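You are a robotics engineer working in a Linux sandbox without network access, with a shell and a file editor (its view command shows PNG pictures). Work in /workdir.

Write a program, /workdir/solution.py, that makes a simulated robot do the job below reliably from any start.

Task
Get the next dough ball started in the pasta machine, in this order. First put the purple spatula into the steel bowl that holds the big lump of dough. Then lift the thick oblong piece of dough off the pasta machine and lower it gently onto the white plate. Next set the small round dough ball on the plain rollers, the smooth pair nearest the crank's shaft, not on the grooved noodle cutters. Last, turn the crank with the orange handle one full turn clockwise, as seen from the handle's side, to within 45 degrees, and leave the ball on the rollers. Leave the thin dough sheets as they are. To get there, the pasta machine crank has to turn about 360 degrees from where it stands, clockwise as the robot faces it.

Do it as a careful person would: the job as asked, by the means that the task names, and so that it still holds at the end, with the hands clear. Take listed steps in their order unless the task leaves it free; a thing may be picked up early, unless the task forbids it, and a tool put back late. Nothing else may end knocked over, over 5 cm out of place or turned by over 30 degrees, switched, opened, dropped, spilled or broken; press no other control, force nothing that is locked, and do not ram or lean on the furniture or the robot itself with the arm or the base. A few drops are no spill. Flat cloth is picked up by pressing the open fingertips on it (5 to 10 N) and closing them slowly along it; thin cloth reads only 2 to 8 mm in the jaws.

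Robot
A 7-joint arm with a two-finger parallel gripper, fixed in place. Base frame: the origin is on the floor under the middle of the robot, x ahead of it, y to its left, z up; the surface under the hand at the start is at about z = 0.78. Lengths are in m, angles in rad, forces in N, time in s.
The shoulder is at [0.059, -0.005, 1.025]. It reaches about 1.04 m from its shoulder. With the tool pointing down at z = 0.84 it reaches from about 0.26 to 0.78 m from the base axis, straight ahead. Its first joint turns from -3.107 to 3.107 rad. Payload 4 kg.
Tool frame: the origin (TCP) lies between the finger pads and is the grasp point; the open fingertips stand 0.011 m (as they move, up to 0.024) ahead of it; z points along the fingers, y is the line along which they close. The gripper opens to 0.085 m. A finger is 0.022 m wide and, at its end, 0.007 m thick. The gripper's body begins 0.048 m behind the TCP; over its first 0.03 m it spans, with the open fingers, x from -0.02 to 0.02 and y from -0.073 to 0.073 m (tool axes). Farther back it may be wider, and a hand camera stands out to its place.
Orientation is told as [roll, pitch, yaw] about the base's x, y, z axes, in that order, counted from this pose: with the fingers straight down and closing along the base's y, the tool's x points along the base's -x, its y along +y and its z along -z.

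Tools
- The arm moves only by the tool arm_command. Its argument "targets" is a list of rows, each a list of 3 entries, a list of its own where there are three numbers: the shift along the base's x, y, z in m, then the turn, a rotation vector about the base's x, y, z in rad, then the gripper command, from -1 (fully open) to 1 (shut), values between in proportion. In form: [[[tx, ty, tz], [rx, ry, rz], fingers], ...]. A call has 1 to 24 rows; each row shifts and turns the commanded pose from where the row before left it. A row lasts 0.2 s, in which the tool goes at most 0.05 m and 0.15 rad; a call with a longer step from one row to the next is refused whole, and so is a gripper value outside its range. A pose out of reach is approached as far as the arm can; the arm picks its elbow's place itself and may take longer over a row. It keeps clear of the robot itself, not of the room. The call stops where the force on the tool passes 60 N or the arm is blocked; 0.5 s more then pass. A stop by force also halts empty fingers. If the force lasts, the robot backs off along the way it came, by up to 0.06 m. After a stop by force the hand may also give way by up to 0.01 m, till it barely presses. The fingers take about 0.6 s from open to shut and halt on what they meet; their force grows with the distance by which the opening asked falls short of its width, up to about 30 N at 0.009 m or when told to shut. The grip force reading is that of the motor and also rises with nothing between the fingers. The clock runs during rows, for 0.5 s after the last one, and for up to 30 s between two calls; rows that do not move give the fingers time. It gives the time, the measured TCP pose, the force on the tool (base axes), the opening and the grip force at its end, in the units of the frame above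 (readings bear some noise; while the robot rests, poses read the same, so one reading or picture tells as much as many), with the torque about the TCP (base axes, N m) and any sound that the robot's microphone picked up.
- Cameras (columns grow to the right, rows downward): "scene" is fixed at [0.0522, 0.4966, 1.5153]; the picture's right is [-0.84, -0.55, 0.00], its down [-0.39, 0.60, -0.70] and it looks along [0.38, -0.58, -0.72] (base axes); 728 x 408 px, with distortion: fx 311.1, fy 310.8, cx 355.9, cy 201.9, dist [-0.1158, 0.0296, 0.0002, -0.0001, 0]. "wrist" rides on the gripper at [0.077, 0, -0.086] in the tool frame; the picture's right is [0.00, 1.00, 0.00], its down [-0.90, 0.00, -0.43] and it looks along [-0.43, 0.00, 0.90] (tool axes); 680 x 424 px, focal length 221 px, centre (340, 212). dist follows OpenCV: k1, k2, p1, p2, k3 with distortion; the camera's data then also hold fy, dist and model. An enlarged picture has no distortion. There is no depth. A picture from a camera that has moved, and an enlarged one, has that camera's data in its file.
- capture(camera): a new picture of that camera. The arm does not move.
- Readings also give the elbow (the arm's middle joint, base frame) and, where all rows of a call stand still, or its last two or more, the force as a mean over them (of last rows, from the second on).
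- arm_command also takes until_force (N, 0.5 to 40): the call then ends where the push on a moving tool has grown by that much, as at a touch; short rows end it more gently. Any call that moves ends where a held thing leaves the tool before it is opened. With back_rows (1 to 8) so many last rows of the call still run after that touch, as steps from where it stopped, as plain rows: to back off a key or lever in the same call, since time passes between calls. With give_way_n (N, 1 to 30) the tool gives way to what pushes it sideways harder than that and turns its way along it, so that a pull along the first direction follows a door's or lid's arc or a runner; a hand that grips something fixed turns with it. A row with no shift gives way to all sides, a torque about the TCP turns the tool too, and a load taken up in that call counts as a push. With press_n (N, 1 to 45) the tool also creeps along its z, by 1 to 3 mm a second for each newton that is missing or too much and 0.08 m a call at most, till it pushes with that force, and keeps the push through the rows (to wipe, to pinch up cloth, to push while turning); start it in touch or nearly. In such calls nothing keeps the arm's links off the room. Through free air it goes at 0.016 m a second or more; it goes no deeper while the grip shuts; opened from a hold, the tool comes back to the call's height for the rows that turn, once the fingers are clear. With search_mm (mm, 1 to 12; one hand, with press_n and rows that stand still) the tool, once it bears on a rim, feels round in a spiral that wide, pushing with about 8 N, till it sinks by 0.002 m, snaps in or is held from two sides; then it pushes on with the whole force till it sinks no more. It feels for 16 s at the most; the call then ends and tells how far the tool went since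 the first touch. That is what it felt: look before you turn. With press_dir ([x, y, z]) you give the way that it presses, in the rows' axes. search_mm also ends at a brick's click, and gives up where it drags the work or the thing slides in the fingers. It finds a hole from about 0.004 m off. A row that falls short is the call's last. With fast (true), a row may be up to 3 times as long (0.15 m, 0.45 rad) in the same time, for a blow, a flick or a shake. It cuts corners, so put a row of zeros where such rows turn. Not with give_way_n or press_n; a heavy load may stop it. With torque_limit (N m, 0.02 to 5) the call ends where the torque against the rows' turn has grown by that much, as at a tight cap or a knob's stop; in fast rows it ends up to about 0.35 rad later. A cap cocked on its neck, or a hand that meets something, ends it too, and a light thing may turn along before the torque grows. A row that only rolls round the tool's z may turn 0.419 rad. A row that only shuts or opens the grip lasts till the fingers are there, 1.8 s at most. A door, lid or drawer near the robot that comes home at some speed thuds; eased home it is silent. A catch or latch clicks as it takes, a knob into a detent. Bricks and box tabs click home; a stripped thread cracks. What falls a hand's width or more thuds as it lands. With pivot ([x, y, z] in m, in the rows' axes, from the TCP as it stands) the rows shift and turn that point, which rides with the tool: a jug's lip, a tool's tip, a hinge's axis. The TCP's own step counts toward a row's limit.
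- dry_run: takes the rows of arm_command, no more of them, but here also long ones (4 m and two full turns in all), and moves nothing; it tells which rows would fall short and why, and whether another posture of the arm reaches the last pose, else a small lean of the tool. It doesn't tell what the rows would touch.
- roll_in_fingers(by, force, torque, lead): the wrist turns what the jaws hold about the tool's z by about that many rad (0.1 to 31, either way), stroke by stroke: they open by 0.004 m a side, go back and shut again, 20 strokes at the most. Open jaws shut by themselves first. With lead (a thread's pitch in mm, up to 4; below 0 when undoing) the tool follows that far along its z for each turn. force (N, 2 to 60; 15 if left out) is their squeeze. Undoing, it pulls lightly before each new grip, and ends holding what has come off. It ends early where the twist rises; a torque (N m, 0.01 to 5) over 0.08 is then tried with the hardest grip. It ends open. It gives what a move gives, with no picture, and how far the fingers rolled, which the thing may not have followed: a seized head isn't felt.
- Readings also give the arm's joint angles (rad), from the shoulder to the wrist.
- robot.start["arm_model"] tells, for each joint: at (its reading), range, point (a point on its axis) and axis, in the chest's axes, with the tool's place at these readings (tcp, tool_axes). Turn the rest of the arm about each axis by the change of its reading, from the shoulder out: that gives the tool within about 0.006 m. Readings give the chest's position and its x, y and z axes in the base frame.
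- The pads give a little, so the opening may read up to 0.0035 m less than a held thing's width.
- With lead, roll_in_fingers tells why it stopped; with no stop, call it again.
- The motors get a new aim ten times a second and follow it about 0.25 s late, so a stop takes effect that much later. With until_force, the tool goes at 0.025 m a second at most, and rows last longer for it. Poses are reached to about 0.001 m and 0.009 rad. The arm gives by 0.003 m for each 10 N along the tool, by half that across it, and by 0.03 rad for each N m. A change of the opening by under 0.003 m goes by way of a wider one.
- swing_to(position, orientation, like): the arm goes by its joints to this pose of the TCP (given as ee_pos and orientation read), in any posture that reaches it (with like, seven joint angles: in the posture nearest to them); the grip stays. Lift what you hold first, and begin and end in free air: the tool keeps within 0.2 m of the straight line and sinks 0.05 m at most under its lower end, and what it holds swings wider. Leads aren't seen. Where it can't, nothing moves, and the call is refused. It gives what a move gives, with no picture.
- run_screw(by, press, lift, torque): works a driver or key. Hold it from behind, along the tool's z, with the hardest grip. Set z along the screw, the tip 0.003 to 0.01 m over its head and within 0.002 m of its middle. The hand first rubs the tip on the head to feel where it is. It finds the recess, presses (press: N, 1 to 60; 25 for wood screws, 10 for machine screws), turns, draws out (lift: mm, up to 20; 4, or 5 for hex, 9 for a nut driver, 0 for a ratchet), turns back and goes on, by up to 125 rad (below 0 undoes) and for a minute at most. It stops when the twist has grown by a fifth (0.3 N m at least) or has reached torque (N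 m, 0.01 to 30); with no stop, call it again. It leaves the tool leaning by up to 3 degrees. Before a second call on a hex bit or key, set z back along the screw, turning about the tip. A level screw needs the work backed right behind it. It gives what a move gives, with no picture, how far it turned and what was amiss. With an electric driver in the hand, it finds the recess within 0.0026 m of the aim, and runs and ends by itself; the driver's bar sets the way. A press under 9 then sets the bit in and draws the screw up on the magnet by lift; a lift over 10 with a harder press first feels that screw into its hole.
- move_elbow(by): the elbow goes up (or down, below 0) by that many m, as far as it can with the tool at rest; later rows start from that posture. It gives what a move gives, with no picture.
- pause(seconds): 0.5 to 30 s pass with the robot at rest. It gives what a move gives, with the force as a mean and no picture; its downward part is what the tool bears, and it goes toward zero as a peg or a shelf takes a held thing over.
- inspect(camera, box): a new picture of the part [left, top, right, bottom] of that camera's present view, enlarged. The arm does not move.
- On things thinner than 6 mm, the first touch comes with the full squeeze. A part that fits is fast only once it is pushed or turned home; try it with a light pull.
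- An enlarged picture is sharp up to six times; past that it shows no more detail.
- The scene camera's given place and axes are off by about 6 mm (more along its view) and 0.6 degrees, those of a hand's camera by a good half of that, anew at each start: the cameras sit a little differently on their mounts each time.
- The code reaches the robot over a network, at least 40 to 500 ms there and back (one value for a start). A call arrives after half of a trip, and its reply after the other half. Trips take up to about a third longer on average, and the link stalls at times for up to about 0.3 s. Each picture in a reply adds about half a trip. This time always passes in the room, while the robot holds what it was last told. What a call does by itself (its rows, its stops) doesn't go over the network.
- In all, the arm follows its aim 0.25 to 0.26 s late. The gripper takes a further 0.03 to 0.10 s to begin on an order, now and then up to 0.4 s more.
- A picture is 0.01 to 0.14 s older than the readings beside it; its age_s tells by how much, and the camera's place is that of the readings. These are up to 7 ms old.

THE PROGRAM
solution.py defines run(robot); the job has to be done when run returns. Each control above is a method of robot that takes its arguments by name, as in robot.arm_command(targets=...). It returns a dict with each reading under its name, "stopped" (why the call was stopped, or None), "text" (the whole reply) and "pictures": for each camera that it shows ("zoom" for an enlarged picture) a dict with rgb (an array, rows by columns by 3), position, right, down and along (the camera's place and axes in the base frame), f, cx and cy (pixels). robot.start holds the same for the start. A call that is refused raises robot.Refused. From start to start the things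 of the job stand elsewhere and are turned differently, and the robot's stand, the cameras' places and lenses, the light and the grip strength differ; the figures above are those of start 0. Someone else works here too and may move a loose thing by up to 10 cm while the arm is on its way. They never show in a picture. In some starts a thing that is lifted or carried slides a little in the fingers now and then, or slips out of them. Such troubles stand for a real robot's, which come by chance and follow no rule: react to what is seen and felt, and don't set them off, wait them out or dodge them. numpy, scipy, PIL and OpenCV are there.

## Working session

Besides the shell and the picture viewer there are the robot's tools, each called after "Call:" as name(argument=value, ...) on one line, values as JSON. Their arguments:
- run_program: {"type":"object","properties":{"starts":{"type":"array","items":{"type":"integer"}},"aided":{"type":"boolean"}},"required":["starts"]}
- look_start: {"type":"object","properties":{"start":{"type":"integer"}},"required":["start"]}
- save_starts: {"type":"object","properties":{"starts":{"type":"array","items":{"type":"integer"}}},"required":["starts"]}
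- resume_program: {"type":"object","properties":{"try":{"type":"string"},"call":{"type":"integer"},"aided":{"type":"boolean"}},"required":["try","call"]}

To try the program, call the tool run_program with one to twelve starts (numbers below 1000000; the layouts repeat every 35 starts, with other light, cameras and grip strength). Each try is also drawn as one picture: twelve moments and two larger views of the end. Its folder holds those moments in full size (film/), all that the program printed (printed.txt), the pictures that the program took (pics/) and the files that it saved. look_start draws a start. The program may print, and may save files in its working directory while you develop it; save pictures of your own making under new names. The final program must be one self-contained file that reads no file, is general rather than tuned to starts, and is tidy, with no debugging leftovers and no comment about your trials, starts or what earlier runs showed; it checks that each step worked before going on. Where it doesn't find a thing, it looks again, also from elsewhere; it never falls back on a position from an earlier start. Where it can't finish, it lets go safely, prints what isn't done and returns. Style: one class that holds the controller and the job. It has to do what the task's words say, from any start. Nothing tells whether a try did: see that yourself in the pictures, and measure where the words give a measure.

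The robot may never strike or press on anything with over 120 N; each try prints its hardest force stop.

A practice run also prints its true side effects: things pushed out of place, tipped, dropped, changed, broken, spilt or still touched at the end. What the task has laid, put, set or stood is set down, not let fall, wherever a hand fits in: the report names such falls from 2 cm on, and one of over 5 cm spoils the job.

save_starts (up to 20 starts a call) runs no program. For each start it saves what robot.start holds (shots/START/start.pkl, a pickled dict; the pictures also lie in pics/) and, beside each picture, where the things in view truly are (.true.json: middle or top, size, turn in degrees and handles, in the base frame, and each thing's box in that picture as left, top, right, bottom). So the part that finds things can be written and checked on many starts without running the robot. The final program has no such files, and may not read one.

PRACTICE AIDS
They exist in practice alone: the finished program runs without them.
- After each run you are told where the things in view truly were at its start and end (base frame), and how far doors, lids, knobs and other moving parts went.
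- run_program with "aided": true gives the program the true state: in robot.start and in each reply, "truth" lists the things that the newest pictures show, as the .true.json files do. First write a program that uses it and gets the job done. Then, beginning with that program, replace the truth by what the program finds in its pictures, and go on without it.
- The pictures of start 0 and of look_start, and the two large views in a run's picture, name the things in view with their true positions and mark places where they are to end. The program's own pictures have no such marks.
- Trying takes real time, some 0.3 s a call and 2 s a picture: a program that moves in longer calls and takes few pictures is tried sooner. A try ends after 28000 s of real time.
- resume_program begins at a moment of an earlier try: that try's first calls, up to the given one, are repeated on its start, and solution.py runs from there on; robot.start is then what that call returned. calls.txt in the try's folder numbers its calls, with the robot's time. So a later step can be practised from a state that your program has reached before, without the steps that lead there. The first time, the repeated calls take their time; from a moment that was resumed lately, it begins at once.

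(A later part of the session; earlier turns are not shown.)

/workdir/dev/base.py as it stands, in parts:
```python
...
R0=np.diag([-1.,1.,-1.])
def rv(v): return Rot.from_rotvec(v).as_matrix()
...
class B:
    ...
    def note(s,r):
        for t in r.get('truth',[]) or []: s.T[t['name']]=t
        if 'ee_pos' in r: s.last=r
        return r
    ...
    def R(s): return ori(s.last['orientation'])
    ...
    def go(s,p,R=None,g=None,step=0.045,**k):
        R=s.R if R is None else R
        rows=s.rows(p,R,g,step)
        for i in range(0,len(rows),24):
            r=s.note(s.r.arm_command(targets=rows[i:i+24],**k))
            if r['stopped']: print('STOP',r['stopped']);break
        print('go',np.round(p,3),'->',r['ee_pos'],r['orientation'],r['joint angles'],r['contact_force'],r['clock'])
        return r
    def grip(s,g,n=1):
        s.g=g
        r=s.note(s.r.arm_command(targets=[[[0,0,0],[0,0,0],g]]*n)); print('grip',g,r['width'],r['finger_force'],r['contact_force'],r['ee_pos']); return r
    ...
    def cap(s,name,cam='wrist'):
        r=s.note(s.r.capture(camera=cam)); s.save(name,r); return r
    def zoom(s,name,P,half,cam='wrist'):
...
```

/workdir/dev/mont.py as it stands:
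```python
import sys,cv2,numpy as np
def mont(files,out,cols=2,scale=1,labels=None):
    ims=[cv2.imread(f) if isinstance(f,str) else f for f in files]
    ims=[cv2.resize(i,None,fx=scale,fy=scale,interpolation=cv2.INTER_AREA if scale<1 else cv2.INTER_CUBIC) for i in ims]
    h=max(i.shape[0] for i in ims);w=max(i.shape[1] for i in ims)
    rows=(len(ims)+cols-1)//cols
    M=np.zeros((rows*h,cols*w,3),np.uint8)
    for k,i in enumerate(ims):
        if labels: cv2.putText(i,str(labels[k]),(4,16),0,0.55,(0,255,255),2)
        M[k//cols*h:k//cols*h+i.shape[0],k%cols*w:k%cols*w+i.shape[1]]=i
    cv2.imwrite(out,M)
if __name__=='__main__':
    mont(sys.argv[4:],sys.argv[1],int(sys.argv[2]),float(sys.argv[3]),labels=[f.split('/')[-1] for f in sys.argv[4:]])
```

View /workdir/dev/a.png

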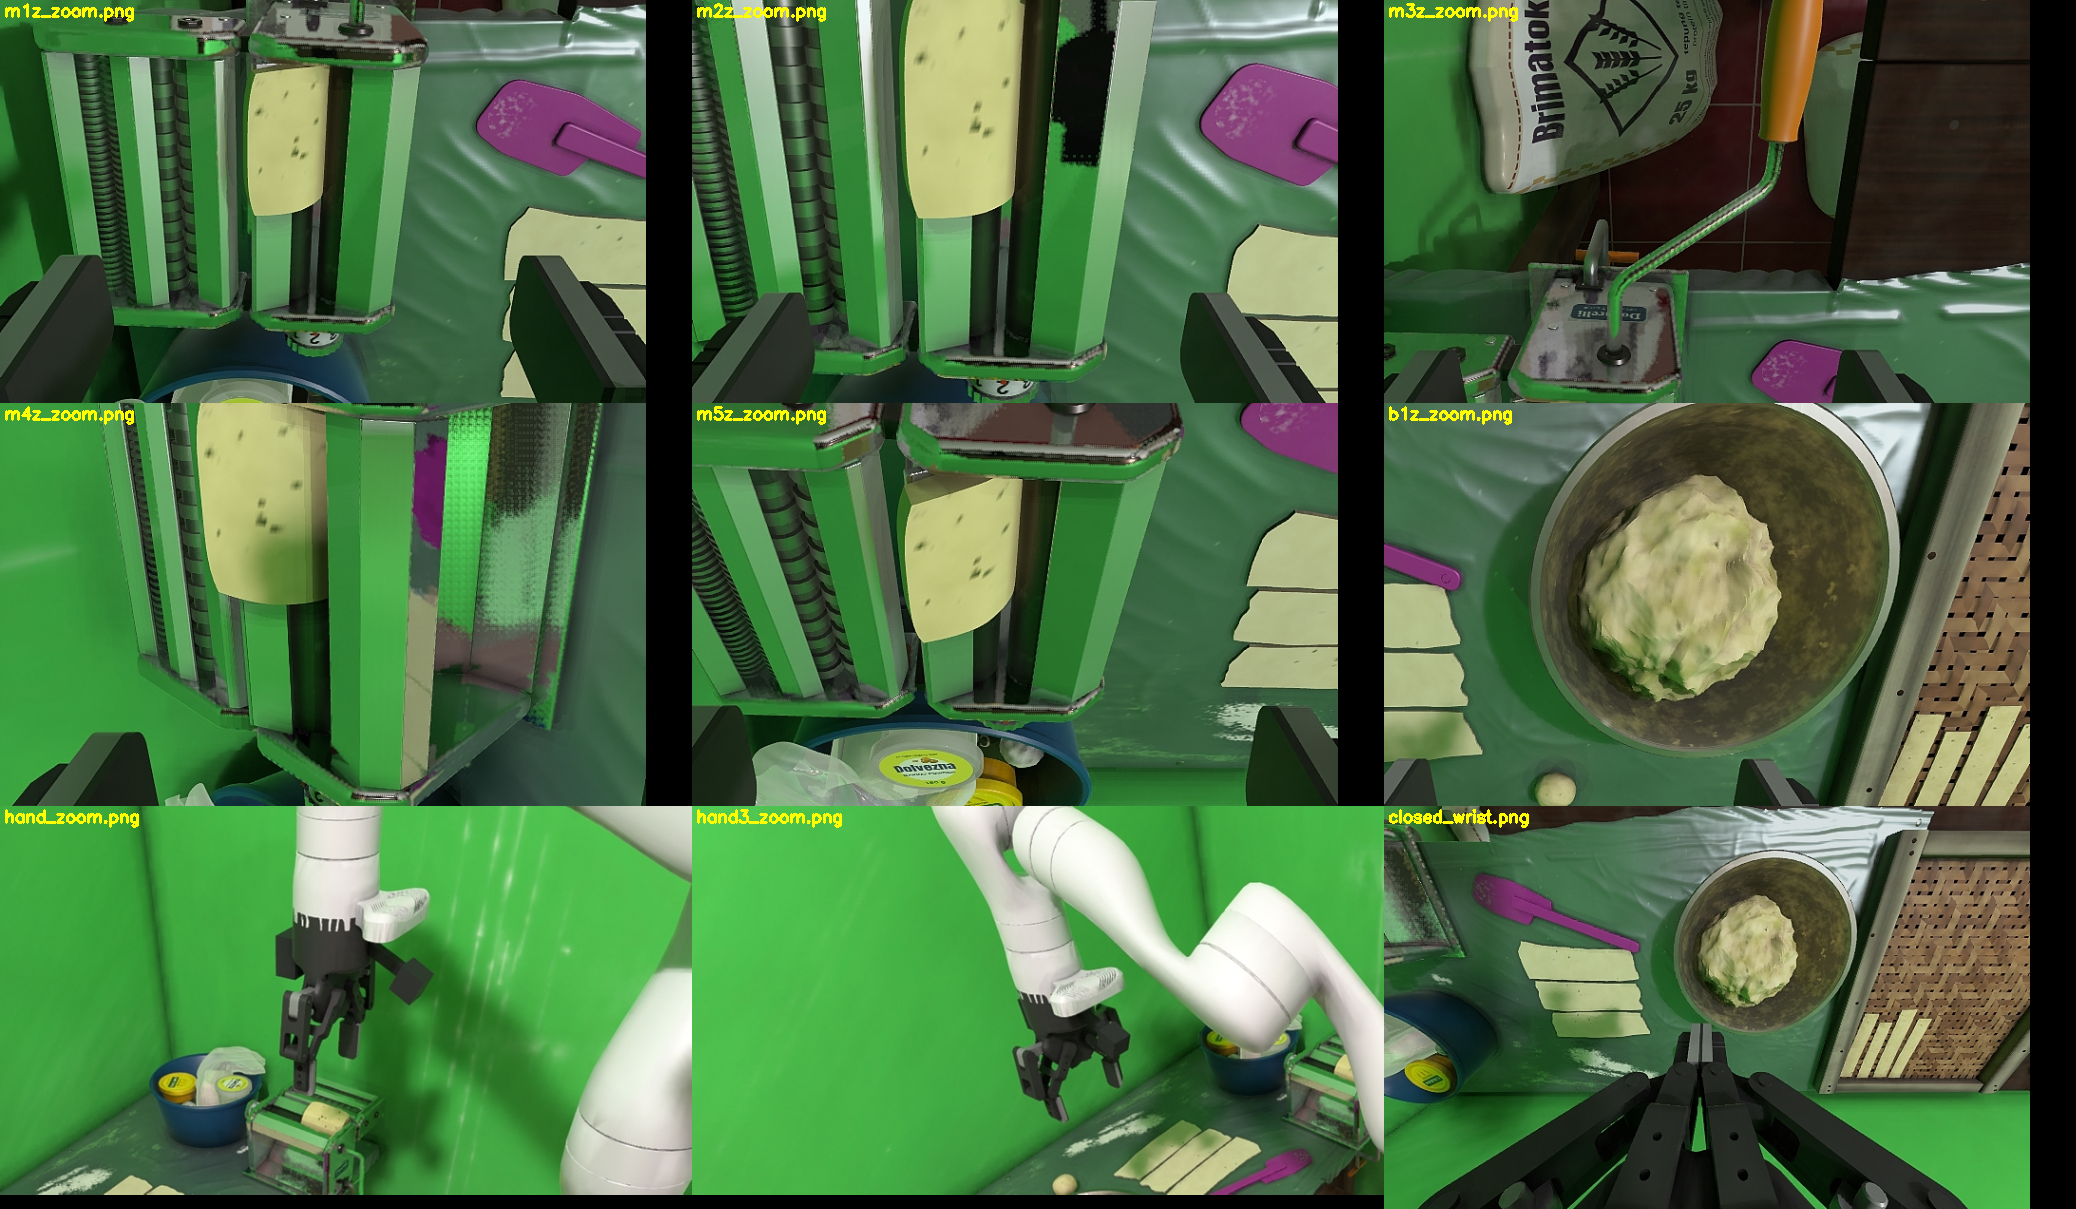

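```bash
cd /workdir; cat > solution.py <<'E'
import sys; sys.path.insert(0,'/workdir/dev')
from base import *
def look(b,name,cam,target,half,up=(0,0,1)):
    a=np.array(target)-np.array(cam); a/=np.linalg.norm(a)
    dn=np.array(up,float); dn-=a*(dn@a); dn/=np.linalg.norm(dn)
    c,s=0.9029,0.43
    x=-s*a-c*dn; z=c*a-s*dn; R=np.c_[x,np.cross(z,x),z]
    p=np.array(cam)-R@[0.077,0,-0.086]
    b.go(p,R); b.cap(name); b.zoom(name+'z',target,half)
def run(robot):
    b=B(robot)
    top=np.array(b.T['pasta machine rollers']['top'])
    c=b.T['pasta machine crank']
    print(c)
    b.go([0.45,-0.3,1.1],R0)
    for i in range(2): b.go(b.p)
    b.go(b.p+[0.002,0,0]); b.go(b.p+[0.002,0,0]);b.go(b.p+[-0.002,0,0]);b.go(b.p+[-0.002,0,0])
    look(b,'v1',[0.25,-0.39,0.99],[0.53,-0.39,0.89],0.06)
    look(b,'v2',[0.25,-0.33,1.1],[0.42,-0.33,0.86],0.12,up=(1,0,0))
    b.go([0.45,-0.3,1.1],rv([0,0,1.57])@R0)
    look(b,'v3',[0.53,-0.52,1.12],[0.54,-0.39,0.89],0.07,up=(0,1,0))
    b.go([0.45,-0.3,1.1],rv([0,0,3.1])@R0)
    look(b,'v4',[0.68,-0.39,1.12],[0.53,-0.39,0.89],0.06,up=(-1,0,0))
    look(b,'v5',[0.56,-0.39,1.12],[0.56,-0.39,0.89],0.07,up=(-1,0,0))
    look(b,'v6',[0.42,-0.33,1.12],[0.42,-0.33,0.86],0.12,up=(-1,0,0))
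    b.go([0.45,-0.2,1.1],rv([0,0,-1.6])@R0)
    look(b,'v7',[0.53,-0.12,1.0],[0.55,-0.39,0.89],0.07)
    look(b,'v8',[0.42,-0.08,1.0],[0.42,-0.33,0.85],0.1)
    b.go([0.4,-0.2,1.05],rv([0,0,-1.6])@R0)
    b.go([0.343,-0.281,1.0],rv([0,0,3.09])@R0)
    h=np.array(c['handles'][0]); ax=np.array([np.cos(0.052),-np.sin(0.052),0]); pv=np.array(c['pivot'])
    b.go(h,g=-0.2)
    b.cap('h0')
    b.grip(1)
    b.cap('h1')
    for k in range(1,13):
        p=pv+rv(ax*k*np.pi/6)@(h-pv)
        rows=[]
        for j in range(3):
            a0=(k-1+j/3)*np.pi/6; a1=a0+np.pi/18
            rows.append([list((rv(ax*a1)-rv(ax*a0))@(h-pv)),[0,0,0],1])
        r=b.note(robot.arm_command(targets=rows))
        print(k*30,r['stopped'],np.round(p,4),r['ee_pos'],r['contact_force'],r['ft_torque'],r['width'],r['finger_force'],b.T['pasta machine crank']['now'])
        if k%3==0: b.cap(f'h{k+1}')
        if r['stopped']: break
    b.grip(-0.2)
    b.go(b.p+[0,0,0.15])
    b.cap('end'); print(b.T['pasta machine crank'])
E
```

```text
(no output)
```

Call:
run_program(starts=[0], aided=true)

```text
start 0: the program ran to its end; ended at 68 s after 63 calls; force stops 0; side effects: none; picture: runs/003_start0/film.png
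truly, at the start (base frame, m): purple spatula middle [0.599, -0.142, 0.784], turned 69.0 degrees; floury dough bowl middle [0.646, 0.18, 0.827], turned 153.0 degrees; flattened dough piece middle [0.532, -0.397, 0.901]; side plate middle [0.329, 0.061, 0.79], turned -25.0 degrees; dough ball middle [0.864, 0.057, 0.795]; pasta machine rollers top [0.566, -0.384, 0.893], turned -93.0 degrees; pasta machine crank middle [0.503, -0.345, 0.871], turned to -0.0 degrees (shut 0.0, open 360.0)
truly, at the end (base frame, m): purple spatula middle [0.599, -0.142, 0.784], turned 69.0 degrees; floury dough bowl middle [0.646, 0.18, 0.827], turned 153.0 degrees; flattened dough piece middle [0.533, -0.383, 0.858]; side plate middle [0.329, 0.061, 0.79], turned -25.0 degrees; dough ball middle [0.864, 0.057, 0.795]; pasta machine rollers top [0.566, -0.384, 0.893], turned -93.0 degrees; pasta machine crank middle [0.502, -0.378, 0.861], turned to 260.2 degrees (shut 0.0, open 360.0); plain roller middle [0.566, -0.398, 0.88], turned to 260.2 degrees (shut 0.0, open 360.0); left wide noodle roller middle [0.563, -0.45, 0.887], turned to 0.0 degrees (shut 0.0, open 360.0); right wide noodle roller middle [0.562, -0.467, 0.887], turned to 0.0 degrees (shut 0.0, open 360.0); left fine noodle roller middle [0.561, -0.485, 0.887], turned to 0.0 degrees (shut 0.0, open 360.0); right fine noodle roller middle [0.56, -0.502, 0.887], turned to 0.0 degrees (shut 0.0, open 360.0); baking powder lid middle [0.75, -0.435, 0.884], turned 100.0 degrees; baking powder tub middle [0.75, -0.435, 0.835], turned 100.0 degrees
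truly, parts that move: pasta machine crank turns from 0 (shut) to 360 (open) degrees: -0 at the start, -0.1 to 260.3 on the way, 260.2 at the end; plain roller turns from 0 (shut) to 360 (open) degrees: -0 at the start, -0.1 to 260.3 on the way, 260.2 at the end; left wide noodle roller turns from 0 (shut) to 360 (open) degrees: 0 at the start, 0 to 0 on the way, 0 at the end; right wide noodle roller turns from 0 (shut) to 360 (open) degrees: 0 at the start, 0 to 0 on the way, 0 at the end; right fine noodle roller turns from 0 (shut) to 360 (open) degrees: 0 at the start, 0 to 0 on the way, 0 at the end; left fine noodle roller turns from 0 (shut) to 360 (open) degrees: 0 at the start, 0 to 0 on the way, 0 at the end; thickness dial turns from 0 (shut) to 270 (open) degrees: 45 at the start, 45 to 45 on the way, 45 at the end
-0.9, 0.1, -0.3] 41.0
v8z [np.float64(227.5268439413628), np.float64(135.48234010905125), np.float64(453.9654772274457), np.float64(286.44142896643984)] {'position': array([ 0.4187, -0.0791,  1.0009]), 'right': array([ 1.0e+00, -2.0e-04,  1.8e-03]), 'down': array([-0.0017, -0.5114,  0.8594]), 'along': array([ 7.000e-04, -8.594e-01, -5.114e-01]), 'f': 620.7, 'cx': 340.0, 'cy': 216.2, 'age_s': 0.029, 'rgb': (424, 680, 3)}
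go [ 0.4  -0.2   1.05] -> [0.4009, -0.2002, 1.0494] [0.0, 0.005, -1.602] [-1.234, 0.358, -0.97, 1.576, 0.295, 1.368, 1.773] [0.5, 0.8, 0.2] 44.0
go [ 0.343 -0.281  1.   ] -> [0.3439, -0.2846, 1.0003] [-0.005, 0.0, 3.088] [-1.211, 0.325, -0.559, 1.677, 0.178, 1.197, 0.557] [-0.5, 0.8, -0.1] 47.2
go [ 0.343 -0.281  0.848] -> [0.3393, -0.2802, 0.8465] [-0.005, -0.002, 3.089] [-1.124, 0.536, -0.464, 1.95, 0.342, 0.737, 0.407] [-0.4, -0.6, -0.2] 48.7
grip 1 0.022 30.1 [0.4, -0.3, -0.2] [0.3388, -0.2806, 0.8468]
30 None [ 0.3433 -0.2752  0.8904] [0.3391, -0.2742, 0.8879] [-2.3, -6.7, -5.2] [0.26, 0.01, 0.07] 0.0219 30.0 26.6
60 None [ 0.3425 -0.2914  0.93  ] [0.3388, -0.2838, 0.926] [-8.0, 6.5, -3.2] [0.28, 0.05, 0.02] 0.0219 29.5 51.1
90 None [ 0.3407 -0.3252  0.9562] [0.3385, -0.3147, 0.9588] [-7.1, 10.2, 8.7] [0.3, 0.08, -0.08] 0.0219 29.7 82.3
120 None [ 0.3385 -0.3675  0.962 ] [0.3366, -0.3632, 0.9653] [-5.9, 3.2, 8.3] [0.24, -0.01, -0.02] 0.0219 29.5 117.3
150 None [ 0.3364 -0.4071  0.9458] [0.3348, -0.4023, 0.9469] [-3.8, 0.9, 5.4] [0.2, -0.02, 0.03] 0.0215 30.1 146.1
180 None [ 0.3351 -0.4333  0.912 ] [0.3339, -0.4297, 0.9129] [-2.6, 0.8, 3.0] [0.2, -0.08, -0.07] 0.0221 29.5 174.2
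210 None [ 0.3348 -0.439   0.8696] [0.3332, -0.4401, 0.8715] [-1.5, -6.1, 2.1] [0.17, -0.04, 0.05] 0.0245 25.4 200.7
240 None [ 0.3356 -0.4229  0.83  ] [0.3336, -0.4331, 0.8282] [3.4, -24.1, -10.9] [0.47, -0.06, 0.14] 0.0242 19.6 225.8
270 stopped in row 3: the held thing left the tool; the commanded pose is now the measured one [ 0.3374 -0.3891  0.8038] [0.3351, -0.4008, 0.7865] [0.8, -0.4, -5.1] [-0.12, -0.01, -0.06] 0.0194 21.7 260.3
grip -0.2 0.0509 0.0 [-0.4, -0.7, 0.7] [0.3352, -0.401, 0.7867]
go [ 0.335 -0.401  0.937] -> [0.334, -0.401, 0.9383] [-0.018, 0.007, 3.086] [-1.274, 0.569, -0.468, 1.51, 0.253, 1.134, 0.707] [1.0, -0.3, 0.7] 67.3
{'name': 'pasta machine crank', 'centre': [0.502, -0.378, 0.861], 'handles': [[0.337, -0.402, 0.81]], 'moves': 'turns', 'axis': [1.0, -0.05, 0.0], 'pivot': [0.567, -0.369, 0.88], 'now': 260.2, 'shut_open': [0.0, 360.0]}
```

```bash
cd /workdir/runs/003_start0; grep -v "^v.z" printed.txt | cut -c1-250 | head -24; python ../../dev/mont.py ../../dev/a.png 3 0.98 v?z_zoom.png h1_wrist.png
```

```text
{'name': 'pasta machine crank', 'centre': [0.503, -0.345, 0.871], 'handles': [[0.343, -0.281, 0.848]], 'moves': 'turns', 'axis': [1.0, -0.05, 0.0], 'pivot': [0.567, -0.369, 0.88], 'now': -0.0, 'shut_open': [0.0, 360.0]}
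go [ 0.45 -0.3   1.1 ] -> [0.447, -0.2998, 1.0994] [0.0, 0.0, 0.0] [-0.471, 0.433, 0.328, 1.147, -0.136, 1.583, -2.374] [0.4, -0.9, 0.3] 2.6
go [ 0.447 -0.3    1.099] -> [0.4468, -0.2999, 1.0992] [0.0, 0.0, 0.0] [-0.471, 0.433, 0.328, 1.147, -0.136, 1.583, -2.374] [-1.6, -0.1, 0.0] 4.3
go [ 0.447 -0.3    1.099] -> [0.4469, -0.2998, 1.0994] [0.0, 0.0, 0.0] [-0.469, 0.433, 0.328, 1.147, -0.136, 1.583, -2.374] [-0.3, -0.2, -0.6] 5.3
go [ 0.449 -0.3    1.099] -> [0.4502, -0.2996, 1.0999] [0.0, 0.0, 0.0] [-0.468, 0.44, 0.328, 1.134, -0.138, 1.588, -2.377] [0.0, 0.2, 0.3] 6.2
go [ 0.452 -0.3    1.1  ] -> [0.4521, -0.3001, 1.1001] [0.0, 0.0, 0.0] [-0.468, 0.445, 0.328, 1.126, -0.14, 1.592, -2.379] [0.7, 0.4, 1.1] 7.2
go [ 0.45 -0.3   1.1 ] -> [0.451, -0.3007, 1.1] [0.0, 0.0, 0.0] [-0.469, 0.443, 0.328, 1.127, -0.14, 1.592, -2.375] [0.1, -1.3, 0.5] 8.1
go [ 0.449 -0.301  1.1  ] -> [0.4482, -0.2999, 1.1005] [0.0, 0.0, 0.0] [-0.469, 0.435, 0.33, 1.14, -0.138, 1.587, -2.374] [-0.4, -0.2, 0.1] 9.0
go [ 0.365 -0.39   0.983] -> [0.3674, -0.3909, 0.9828] [-0.004, -0.784, 0.005] [-1.501, 0.419, -0.202, 1.888, -0.946, 0.878, -1.169] [-0.6, -0.1, 0.1] 11.3
go [ 0.341 -0.33   1.028] -> [0.3399, -0.3298, 1.0305] [-0.001, -0.178, -0.003] [-0.855, 0.237, 0.152, 1.653, -0.201, 1.161, -2.073] [0.6, 0.0, -0.5] 14.2
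go [ 0.45 -0.3   1.1 ] -> [0.4516, -0.2984, 1.0986] [0.005, 0.002, 1.571] [-0.717, 0.443, -0.115, 1.121, 0.054, 1.581, -0.956] [0.4, -0.3, 0.0] 18.4
go [ 0.533 -0.437  1.04 ] -> [0.5309, -0.4391, 1.0375] [-0.047, -0.064, 1.573] [-0.81, 0.955, -0.113, 0.372, 0.014, 1.827, -0.824] [0.1, 0.4, 0.2] 20.1
go [ 0.45 -0.3   1.1 ] -> [0.4522, -0.3, 1.1004] [0.002, -0.002, 3.101] [-0.895, 0.476, -0.438, 1.105, 0.197, 1.599, 0.468] [0.3, -0.1, -0.3] 24.1
go [ 0.592 -0.39   1.045] -> [0.5595, -0.3689, 1.0593] [0.003, -0.105, 3.131] [-0.63, 1.012, -0.267, 0.185, 0.309, 2.037, 0.595] [-0.4, 0.4, 0.1] 26.2
go [ 0.527 -0.39   1.009] -> [0.5244, -0.3896, 1.01] [0.0, 0.443, 3.14] [-1.187, 0.597, -0.559, 1.344, 0.003, 0.944, 0.757] [0.6, -0.6, 0.4] 29.5
go [ 0.387 -0.33   1.009] -> [0.3876, -0.3287, 1.0101] [0.004, 0.447, 3.142] [-1.566, 0.316, -0.684, 1.787, -0.208, 0.841, 1.052] [-0.5, 1.1, 0.8] 32.1
go [ 0.45 -0.2   1.1 ] -> [0.4509, -0.2002, 1.1004] [-0.005, 0.002, -1.597] [-1.044, 0.442, -0.929, 1.293, 0.349, 1.578, 1.709] [0.3, -0.1, -0.3] 36.4
go [ 0.538 -0.235  0.988] -> [0.5379, -0.2357, 0.9872] [-0.009, -0.744, -1.494] [-0.466, 0.6, -0.635, 1.642, 1.148, 1.325, 1.049] [-0.5, -0.7, 0.8] 38.5
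go [ 0.42  -0.192  0.971] -> [0.4188, -0.1903, 0.9721] [0.005, -0.591, -1.571] [-0.627, 0.375, -0.747, 1.965, 0.939, 1.178, 0.97] [-0.9, 0.1, -0.3] 41.0
go [ 0.4  -0.2   1.05] -> [0.4009, -0.2002, 1.0494] [0.0, 0.005, -1.602] [-1.234, 0.358, -0.97, 1.576, 0.295, 1.368, 1.773] [0.5, 0.8, 0.2] 44.0
go [ 0.343 -0.281  1.   ] -> [0.3439, -0.2846, 1.0003] [-0.005, 0.0, 3.088] [-1.211, 0.325, -0.559, 1.677, 0.178, 1.197, 0.557] [-0.5, 0.8, -0.1] 47.2
go [ 0.343 -0.281  0.848] -> [0.3393, -0.2802, 0.8465] [-0.005, -0.002, 3.089] [-1.124, 0.536, -0.464, 1.95, 0.342, 0.737, 0.407] [-0.4, -0.6, -0.2] 48.7
grip 1 0.022 30.1 [0.4, -0.3, -0.2] [0.3388, -0.2806, 0.8468]
30 None [ 0.3433 -0.2752  0.8904] [0.3391, -0.2742, 0.8879] [-2.3, -6.7, -5.2] [0.26, 0.01, 0.07] 0.0219 30.0 26.6
```

View /workdir/dev/a.png

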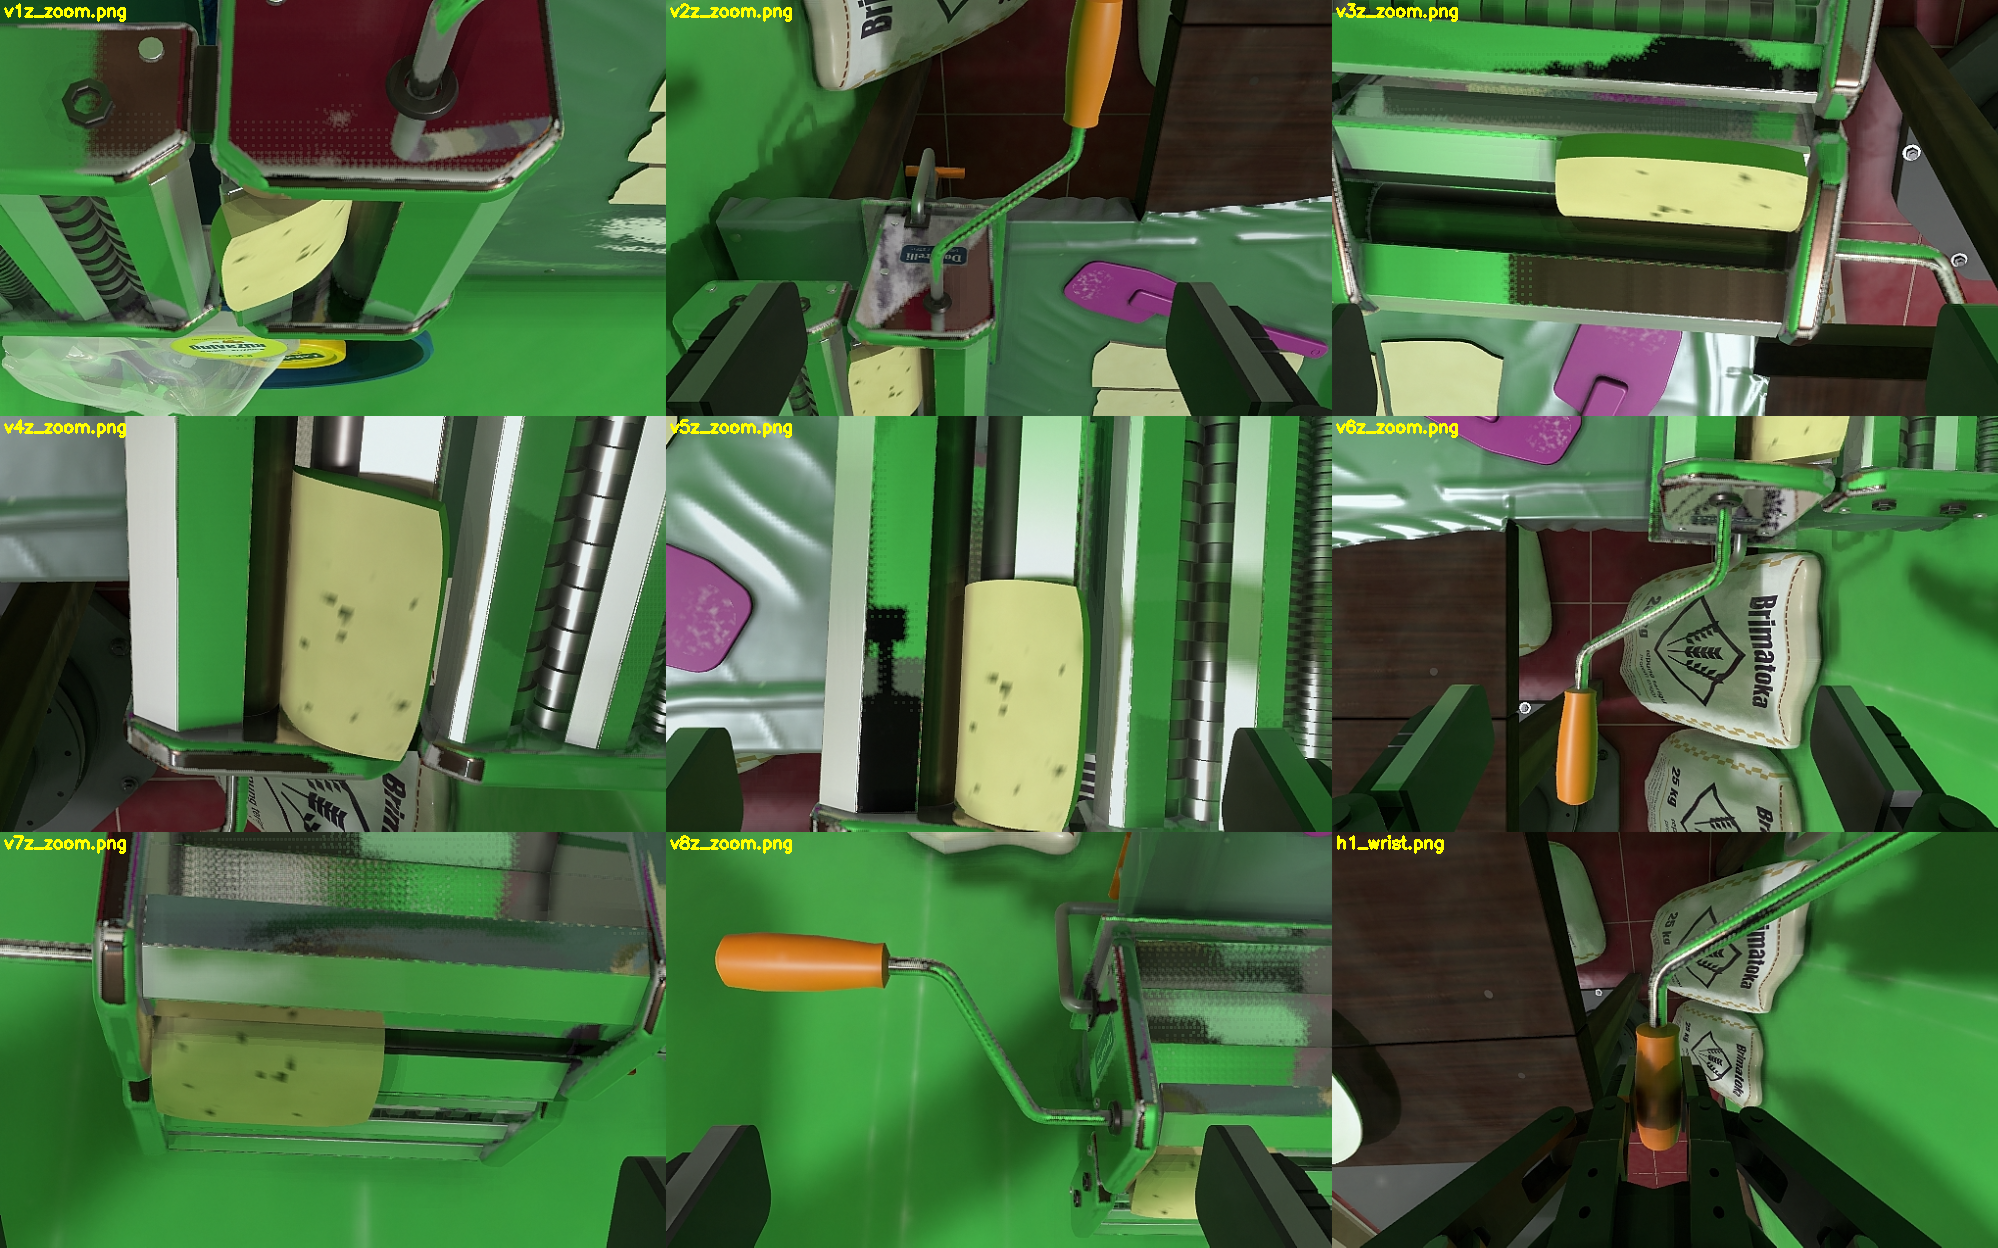

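View /workdir/runs/003_start0/film.png

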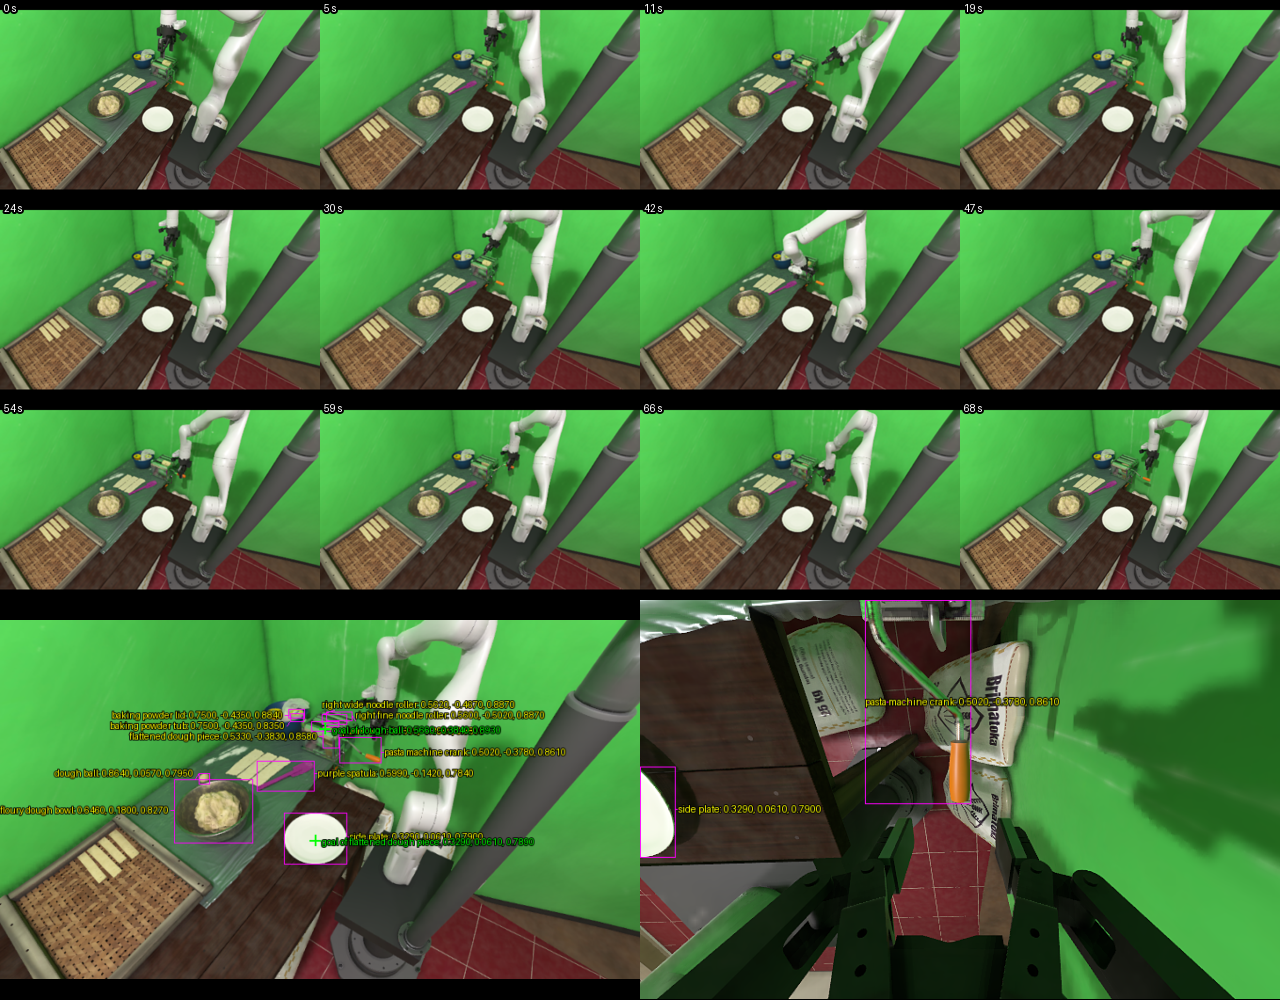

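```bash
cd /workdir; cat > dev/ba.py <<'E'
import numpy as np, cv2, pickle, glob, itertools, time
from scipy.optimize import least_squares
from scipy.spatial.transform import Rotation as Rot
def cam(p):
    return np.array(p['position']), np.c_[p['right'],p['down'],p['along']]
def orth(R):
    u,_,v=np.linalg.svd(R); return u@v
def feats(p):
    g=cv2.cvtColor(p['rgb'],cv2.COLOR_RGB2GRAY)
    k,d=cv2.SIFT_create(contrastThreshold=0.015,enable_precise_upscale=True).detectAndCompute(g,None)
    uv=np.array([q.pt for q in k])
    d=np.sqrt(d/d.sum(1,keepdims=True))
    return uv,d
def calib(pics,off=0.0):
    F=[feats(p) for p in pics]
    M=[]
    for i,j in itertools.combinations(range(len(pics)),2):
        m=cv2.BFMatcher().knnMatch(F[i][1],F[j][1],2)
        m=[a for a,b in m if a.distance<0.78*b.distance]
        for a in m:
            ra=[(F[i][0][a.queryIdx][0]+off-pics[i]['cx'])/pics[i]['f'],(F[i][0][a.queryIdx][1]+off-pics[i]['cy'])/pics[i]['f'],1]
            rb=[(F[j][0][a.trainIdx][0]+off-pics[j]['cx'])/pics[j]['f'],(F[j][0][a.trainIdx][1]+off-pics[j]['cy'])/pics[j]['f'],1]
            M.append((i,j,*ra,*rb))
    M=np.array(M); I=M[:,0].astype(int);J=M[:,1].astype(int);A=M[:,2:5];B=M[:,5:8]
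    P=np.array([cam(p)[0] for p in pics]);R=np.array([orth(cam(p)[1]) for p in pics])
    def gap(x,full=False):
        Rc=R@Rot.from_rotvec(x[3:6]).as_matrix(); Pc=P+R@x[:3]
        a=np.einsum('nij,nj->ni',Rc[I],A);b=np.einsum('nij,nj->ni',Rc[J],B)
        t=Pc[J]-Pc[I]; n=np.cross(a,b); nn=(n*n).sum(1)+1e-12
        sa=(np.cross(t,b)*n).sum(1)/nn; sb=(np.cross(t,a)*n).sum(1)/nn
        e=(t*n).sum(1)/np.sqrt(nn)/np.hypot(sa,sb)*221
        if full: return e,sa,sb,Pc[I]+a*sa[:,None],np.sqrt(nn)
        return e
    e,sa,sb,X,nn=gap(np.zeros(6),True)
    ok=(abs(e)<12)&(sa>0.12)&(sb>0.12)&(sa<1.5)&(nn>0.05)
    x=np.zeros(6)
    for sc in (3,1,0.4,0.3):
        r=least_squares(lambda x:np.r_[gap(x)[ok],x[:3]/0.004*0.3,x[3:]/0.006*0.3],x,loss='cauchy',f_scale=sc,x_scale=0.003); x=r.x
    e=gap(x); inl=ok&(abs(e)<0.8)
    cov=np.linalg.inv(r.jac.T@r.jac)*0.3**2
    print(len(M),ok.sum(),inl.sum(),'x',np.round(x*1000,2),'sd',np.round(np.sqrt(np.diag(cov))*1000,2),'med',np.median(abs(e[ok])))
    return x,gap(x,True),inl
if __name__=='__main__':
    p2=[pickle.load(open(f'runs/002_start0/{n}.pkl','rb'))['pictures']['wrist'] for n in 'm1 m2 m3 m4 m5 b1'.split()]+[pickle.load(open('shots/0/start.pkl','rb'))['pictures']['wrist']]
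    p3=[pickle.load(open(f'runs/003_start0/v{n}.pkl','rb'))['pictures']['wrist'] for n in range(1,9)]
    for off in (0,0.5):
      for ps in (p2,p3,p2+p3):
        t=time.time(); x,g,inl=calib(ps,off); print(time.time()-t)
    z=g[3][inl][:,2]; print(np.histogram(z,np.arange(0.77,0.8,0.001)))
E
python dev/ba.py
```

```text
989 558 444 x [ 5.45  2.9   1.7  -5.79  3.81 -1.07] sd [1.24 0.74 0.39 0.79 0.61 0.55] med 0.2476438256075561
2.5101253986358643
848 240 149 x [ 2.5   3.37  0.91 -5.2   5.25 -1.09] sd [0.47 0.48 0.65 0.78 0.78 0.75] med 0.4024455707738634
1.9295766353607178
3916 1680 1220 x [ 3.33  3.75  1.79 -5.07  3.81 -1.12] sd [0.09 0.14 0.22 0.25 0.19 0.29] med 0.2932654938815741
4.084484577178955
989 559 442 x [ 4.03  2.49  1.69 -4.79  2.75 -0.93] sd [0.97 0.69 0.38 0.76 0.59 0.54] med 0.22894286018453788
1.6862866878509521
848 240 149 x [ 2.41  3.1   0.92 -3.87  3.57 -1.43] sd [0.51 0.5  0.71 0.79 0.85 0.77] med 0.4111442160563571
1.397141933441162
3916 1685 1221 x [ 3.    3.59  1.95 -3.43  2.82 -1.29] sd [0.09 0.13 0.21 0.24 0.18 0.28] med 0.2751631975539975
4.044034004211426
(array([ 1,  5,  1,  4,  1,  6,  9, 15, 36, 41, 54, 61, 60, 39, 37, 18, 27,
        6, 14, 17, 15,  7, 13,  6,  2,  1,  1,  0,  2,  0]), array([0.77 , 0.771, 0.772, 0.773, 0.774, 0.775, 0.776, 0.777, 0.778,
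       0.779, 0.78 , 0.781, 0.782, 0.783, 0.784, 0.785, 0.786, 0.787,
       0.788, 0.789, 0.79 , 0.791, 0.792, 0.793, 0.794, 0.795, 0.796,
       0.797, 0.798, 0.799, 0.8  ]))
```

```bash
cd /workdir; cat > dev/sect.py <<'E'
import numpy as np, cv2, pickle
from scipy.spatial.transform import Rotation as Rot
from scipy.ndimage import map_coordinates
x=np.array([3.0,3.59,1.95,-3.43,2.82,-1.29])/1000
def orth(R):
    u,_,v=np.linalg.svd(R); return u@v
def load(f,k='zoom'):
    p=pickle.load(open(f,'rb'))['pictures'][k]
    R=orth(np.c_[p['right'],p['down'],p['along']])
    return dict(P=p['position']+R@x[:3],R=R@Rot.from_rotvec(x[3:]).as_matrix(),f=p['f'],c=np.array([p['cx'],p['cy']])-0.5,rgb=p['rgb'])
def proj(v,X):
    d=(X-v['P'])@v['R']; return d[...,:2]/d[...,2:]*v['f']+v['c']
yaw=np.radians(-3)
M=Rot.from_rotvec([0,0,yaw]).as_matrix(); O=np.array([0.5663,-0.3837,0.88])
W=lambda q: np.asarray(q)@M.T+O
V={n:load(f'runs/002_start0/{n}z.pkl') for n in 'm1 m2 m4 m5'.split()}
V.update({n:load(f'runs/003_start0/{n}z.pkl') for n in 'v1 v2 v3 v4 v5 v6 v7 v8'.split()})
if __name__=='__main__':
  for nm,A in (('free',np.linspace(0.012,0.05,16)),('piece',np.linspace(-0.042,-0.025,10))):
    b=np.arange(-0.14,0.07,0.0002); z=np.arange(0.05,-0.03,-0.0002)
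    Bb,Z=np.meshgrid(b,z)
    out=np.zeros(Bb.shape+(3,))
    for n,col in (('m2',(1,0,0)),('v5',(1,0,0)),('m4',(0,1,0)),('v3',(0,0,1)),('v7',(0.6,0.6,0))):
        v=V[n]; im=v['rgb'].astype(np.float32)
        acc=np.zeros(Bb.shape+(3,));w=np.zeros(Bb.shape)
        for a in A:
            uv=proj(v,W(np.stack([np.full_like(Bb,a),Bb,Z],-1))).astype(np.float32)
            ok=(uv[...,0]>0)&(uv[...,0]<679)&(uv[...,1]>0)&(uv[...,1]<423)
            acc+=cv2.remap(im,uv[...,0],uv[...,1],cv2.INTER_LINEAR)*ok[...,None]; w+=ok
        acc/=np.maximum(w,1)[...,None]
        g=np.sqrt((np.gradient(acc,axis=0)**2+np.gradient(acc,axis=1)**2).sum(-1))
        out+=np.clip(g/25,0,1)[...,None]*np.array(col)*0.8
    out=(np.clip(out,0,1)*255).astype(np.uint8)
    out=cv2.resize(out,None,fx=1.8,fy=1.8)
    for t in range(-14,7):
        u=int((t/100+0.14)/0.0002*1.8); cv2.putText(out,str(t*10),(u-8,12),0,0.4,(255,255,255))
        for s in range(-3,6): cv2.circle(out,(u,int((0.05-s/100)/0.0002*1.8)),1,(255,255,255),-1)
    for s in range(-3,6): cv2.putText(out,str(s*10),(0,int((0.05-s/100)/0.0002*1.8)),0,0.4,(255,255,255))
    cv2.imwrite(f'dev/{nm}.png',out[...,::-1])
E
python dev/sect.py; python dev/mont.py dev/a.png 1 1 dev/free.png dev/piece.png
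```

```text
(no output)
```

View /workdir/dev/a.png

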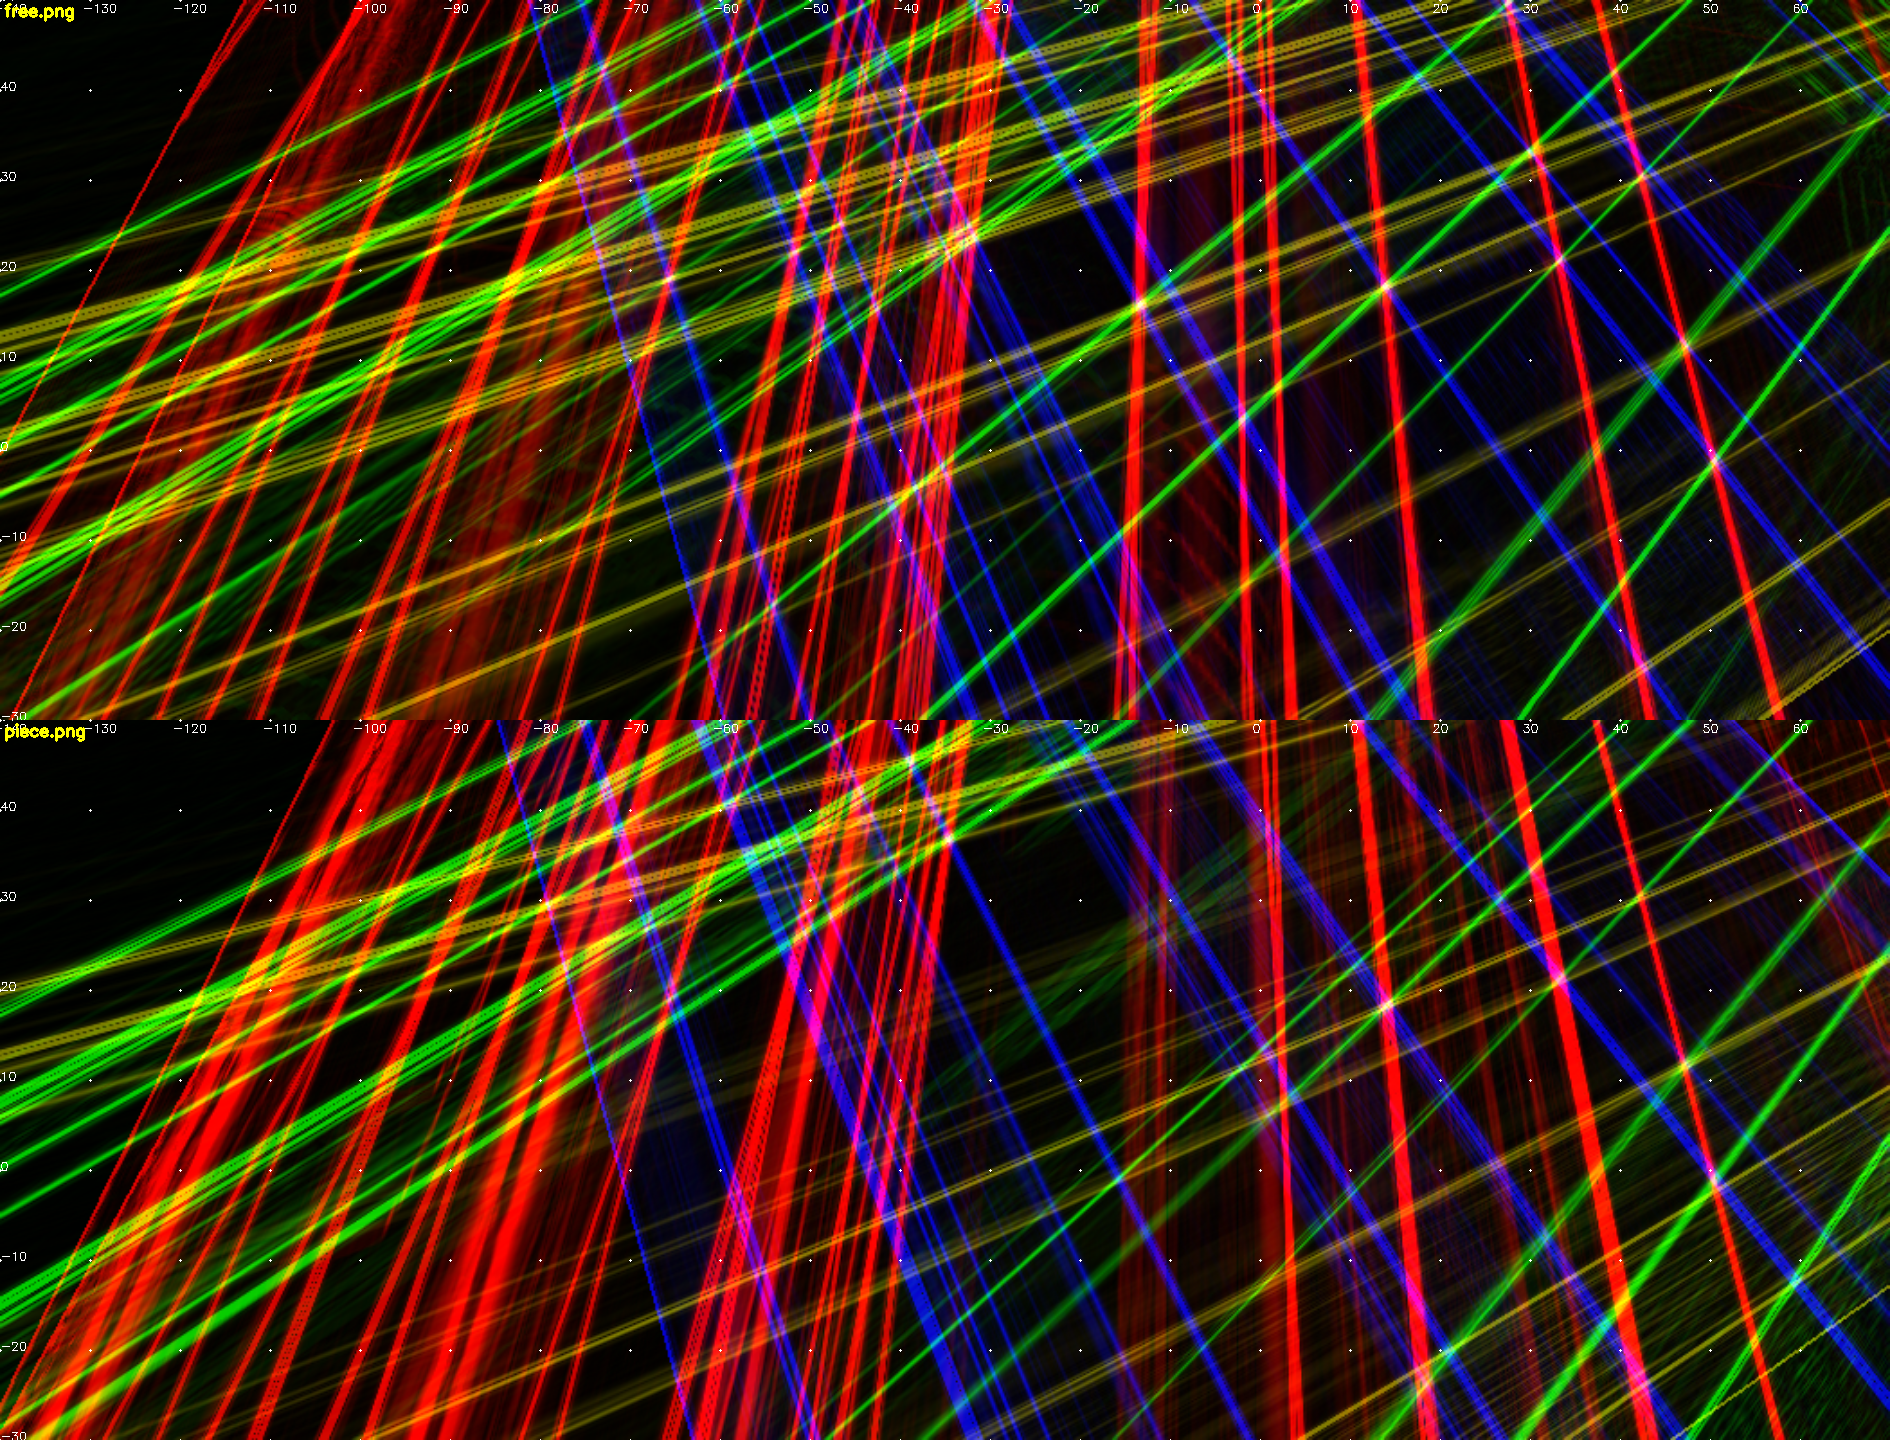

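```bash
cd /workdir; cat > dev/ortho.py <<'E'
import sys; sys.path.insert(0,'dev')
from sect import *
from mont import mont
def plane(v,fn,u0,u1,w0,w1,s=0.00018):
    U,Wv=np.meshgrid(np.arange(u0,u1,s),np.arange(w1,w0,-s))
    uv=proj(v,W(fn(U,Wv))).astype(np.float32)
    o=cv2.remap(v['rgb'],uv[...,0],uv[...,1],cv2.INTER_CUBIC)[...,::-1].copy()
    for t in range(int(np.ceil(u0*100)),int(u1*100)+1):
        x=int((t/100-u0)/s); cv2.putText(o,str(t*10),(x-8,o.shape[0]-4),0,0.35,(255,255,255))
        for r in range(int(np.ceil(w0*100)),int(w1*100)+1):
            y=int((w1-r/100)/s); cv2.circle(o,(x,y),1,(0,0,255),-1); cv2.putText(o,str(r*10),(0,y),0,0.35,(255,255,255))
    return o
if __name__=='__main__':
    ims=[];lab=[]
    for n,a in (('v1',-0.072),('m5',-0.072),('v4',-0.072),('v4',0.0),('v1',-0.079),('v2',-0.079)):
        ims.append(plane(V[n],lambda U,Z:np.stack([np.full_like(U,a),U,Z],-1),-0.055,0.06,-0.02,0.05)); lab.append(f'{n} a={a}')
    for n in ('v5','v3','m1'):
        ims.append(plane(V[n],lambda U,Z:np.stack([U,Z,np.full_like(U,0.027)],-1),-0.095,0.095,-0.06,0.06,0.0003)); lab.append(f'{n} z=27')
    mont(ims,'dev/a.png',3,1,lab)
E
python dev/ortho.py
```

```text
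(no output)
```

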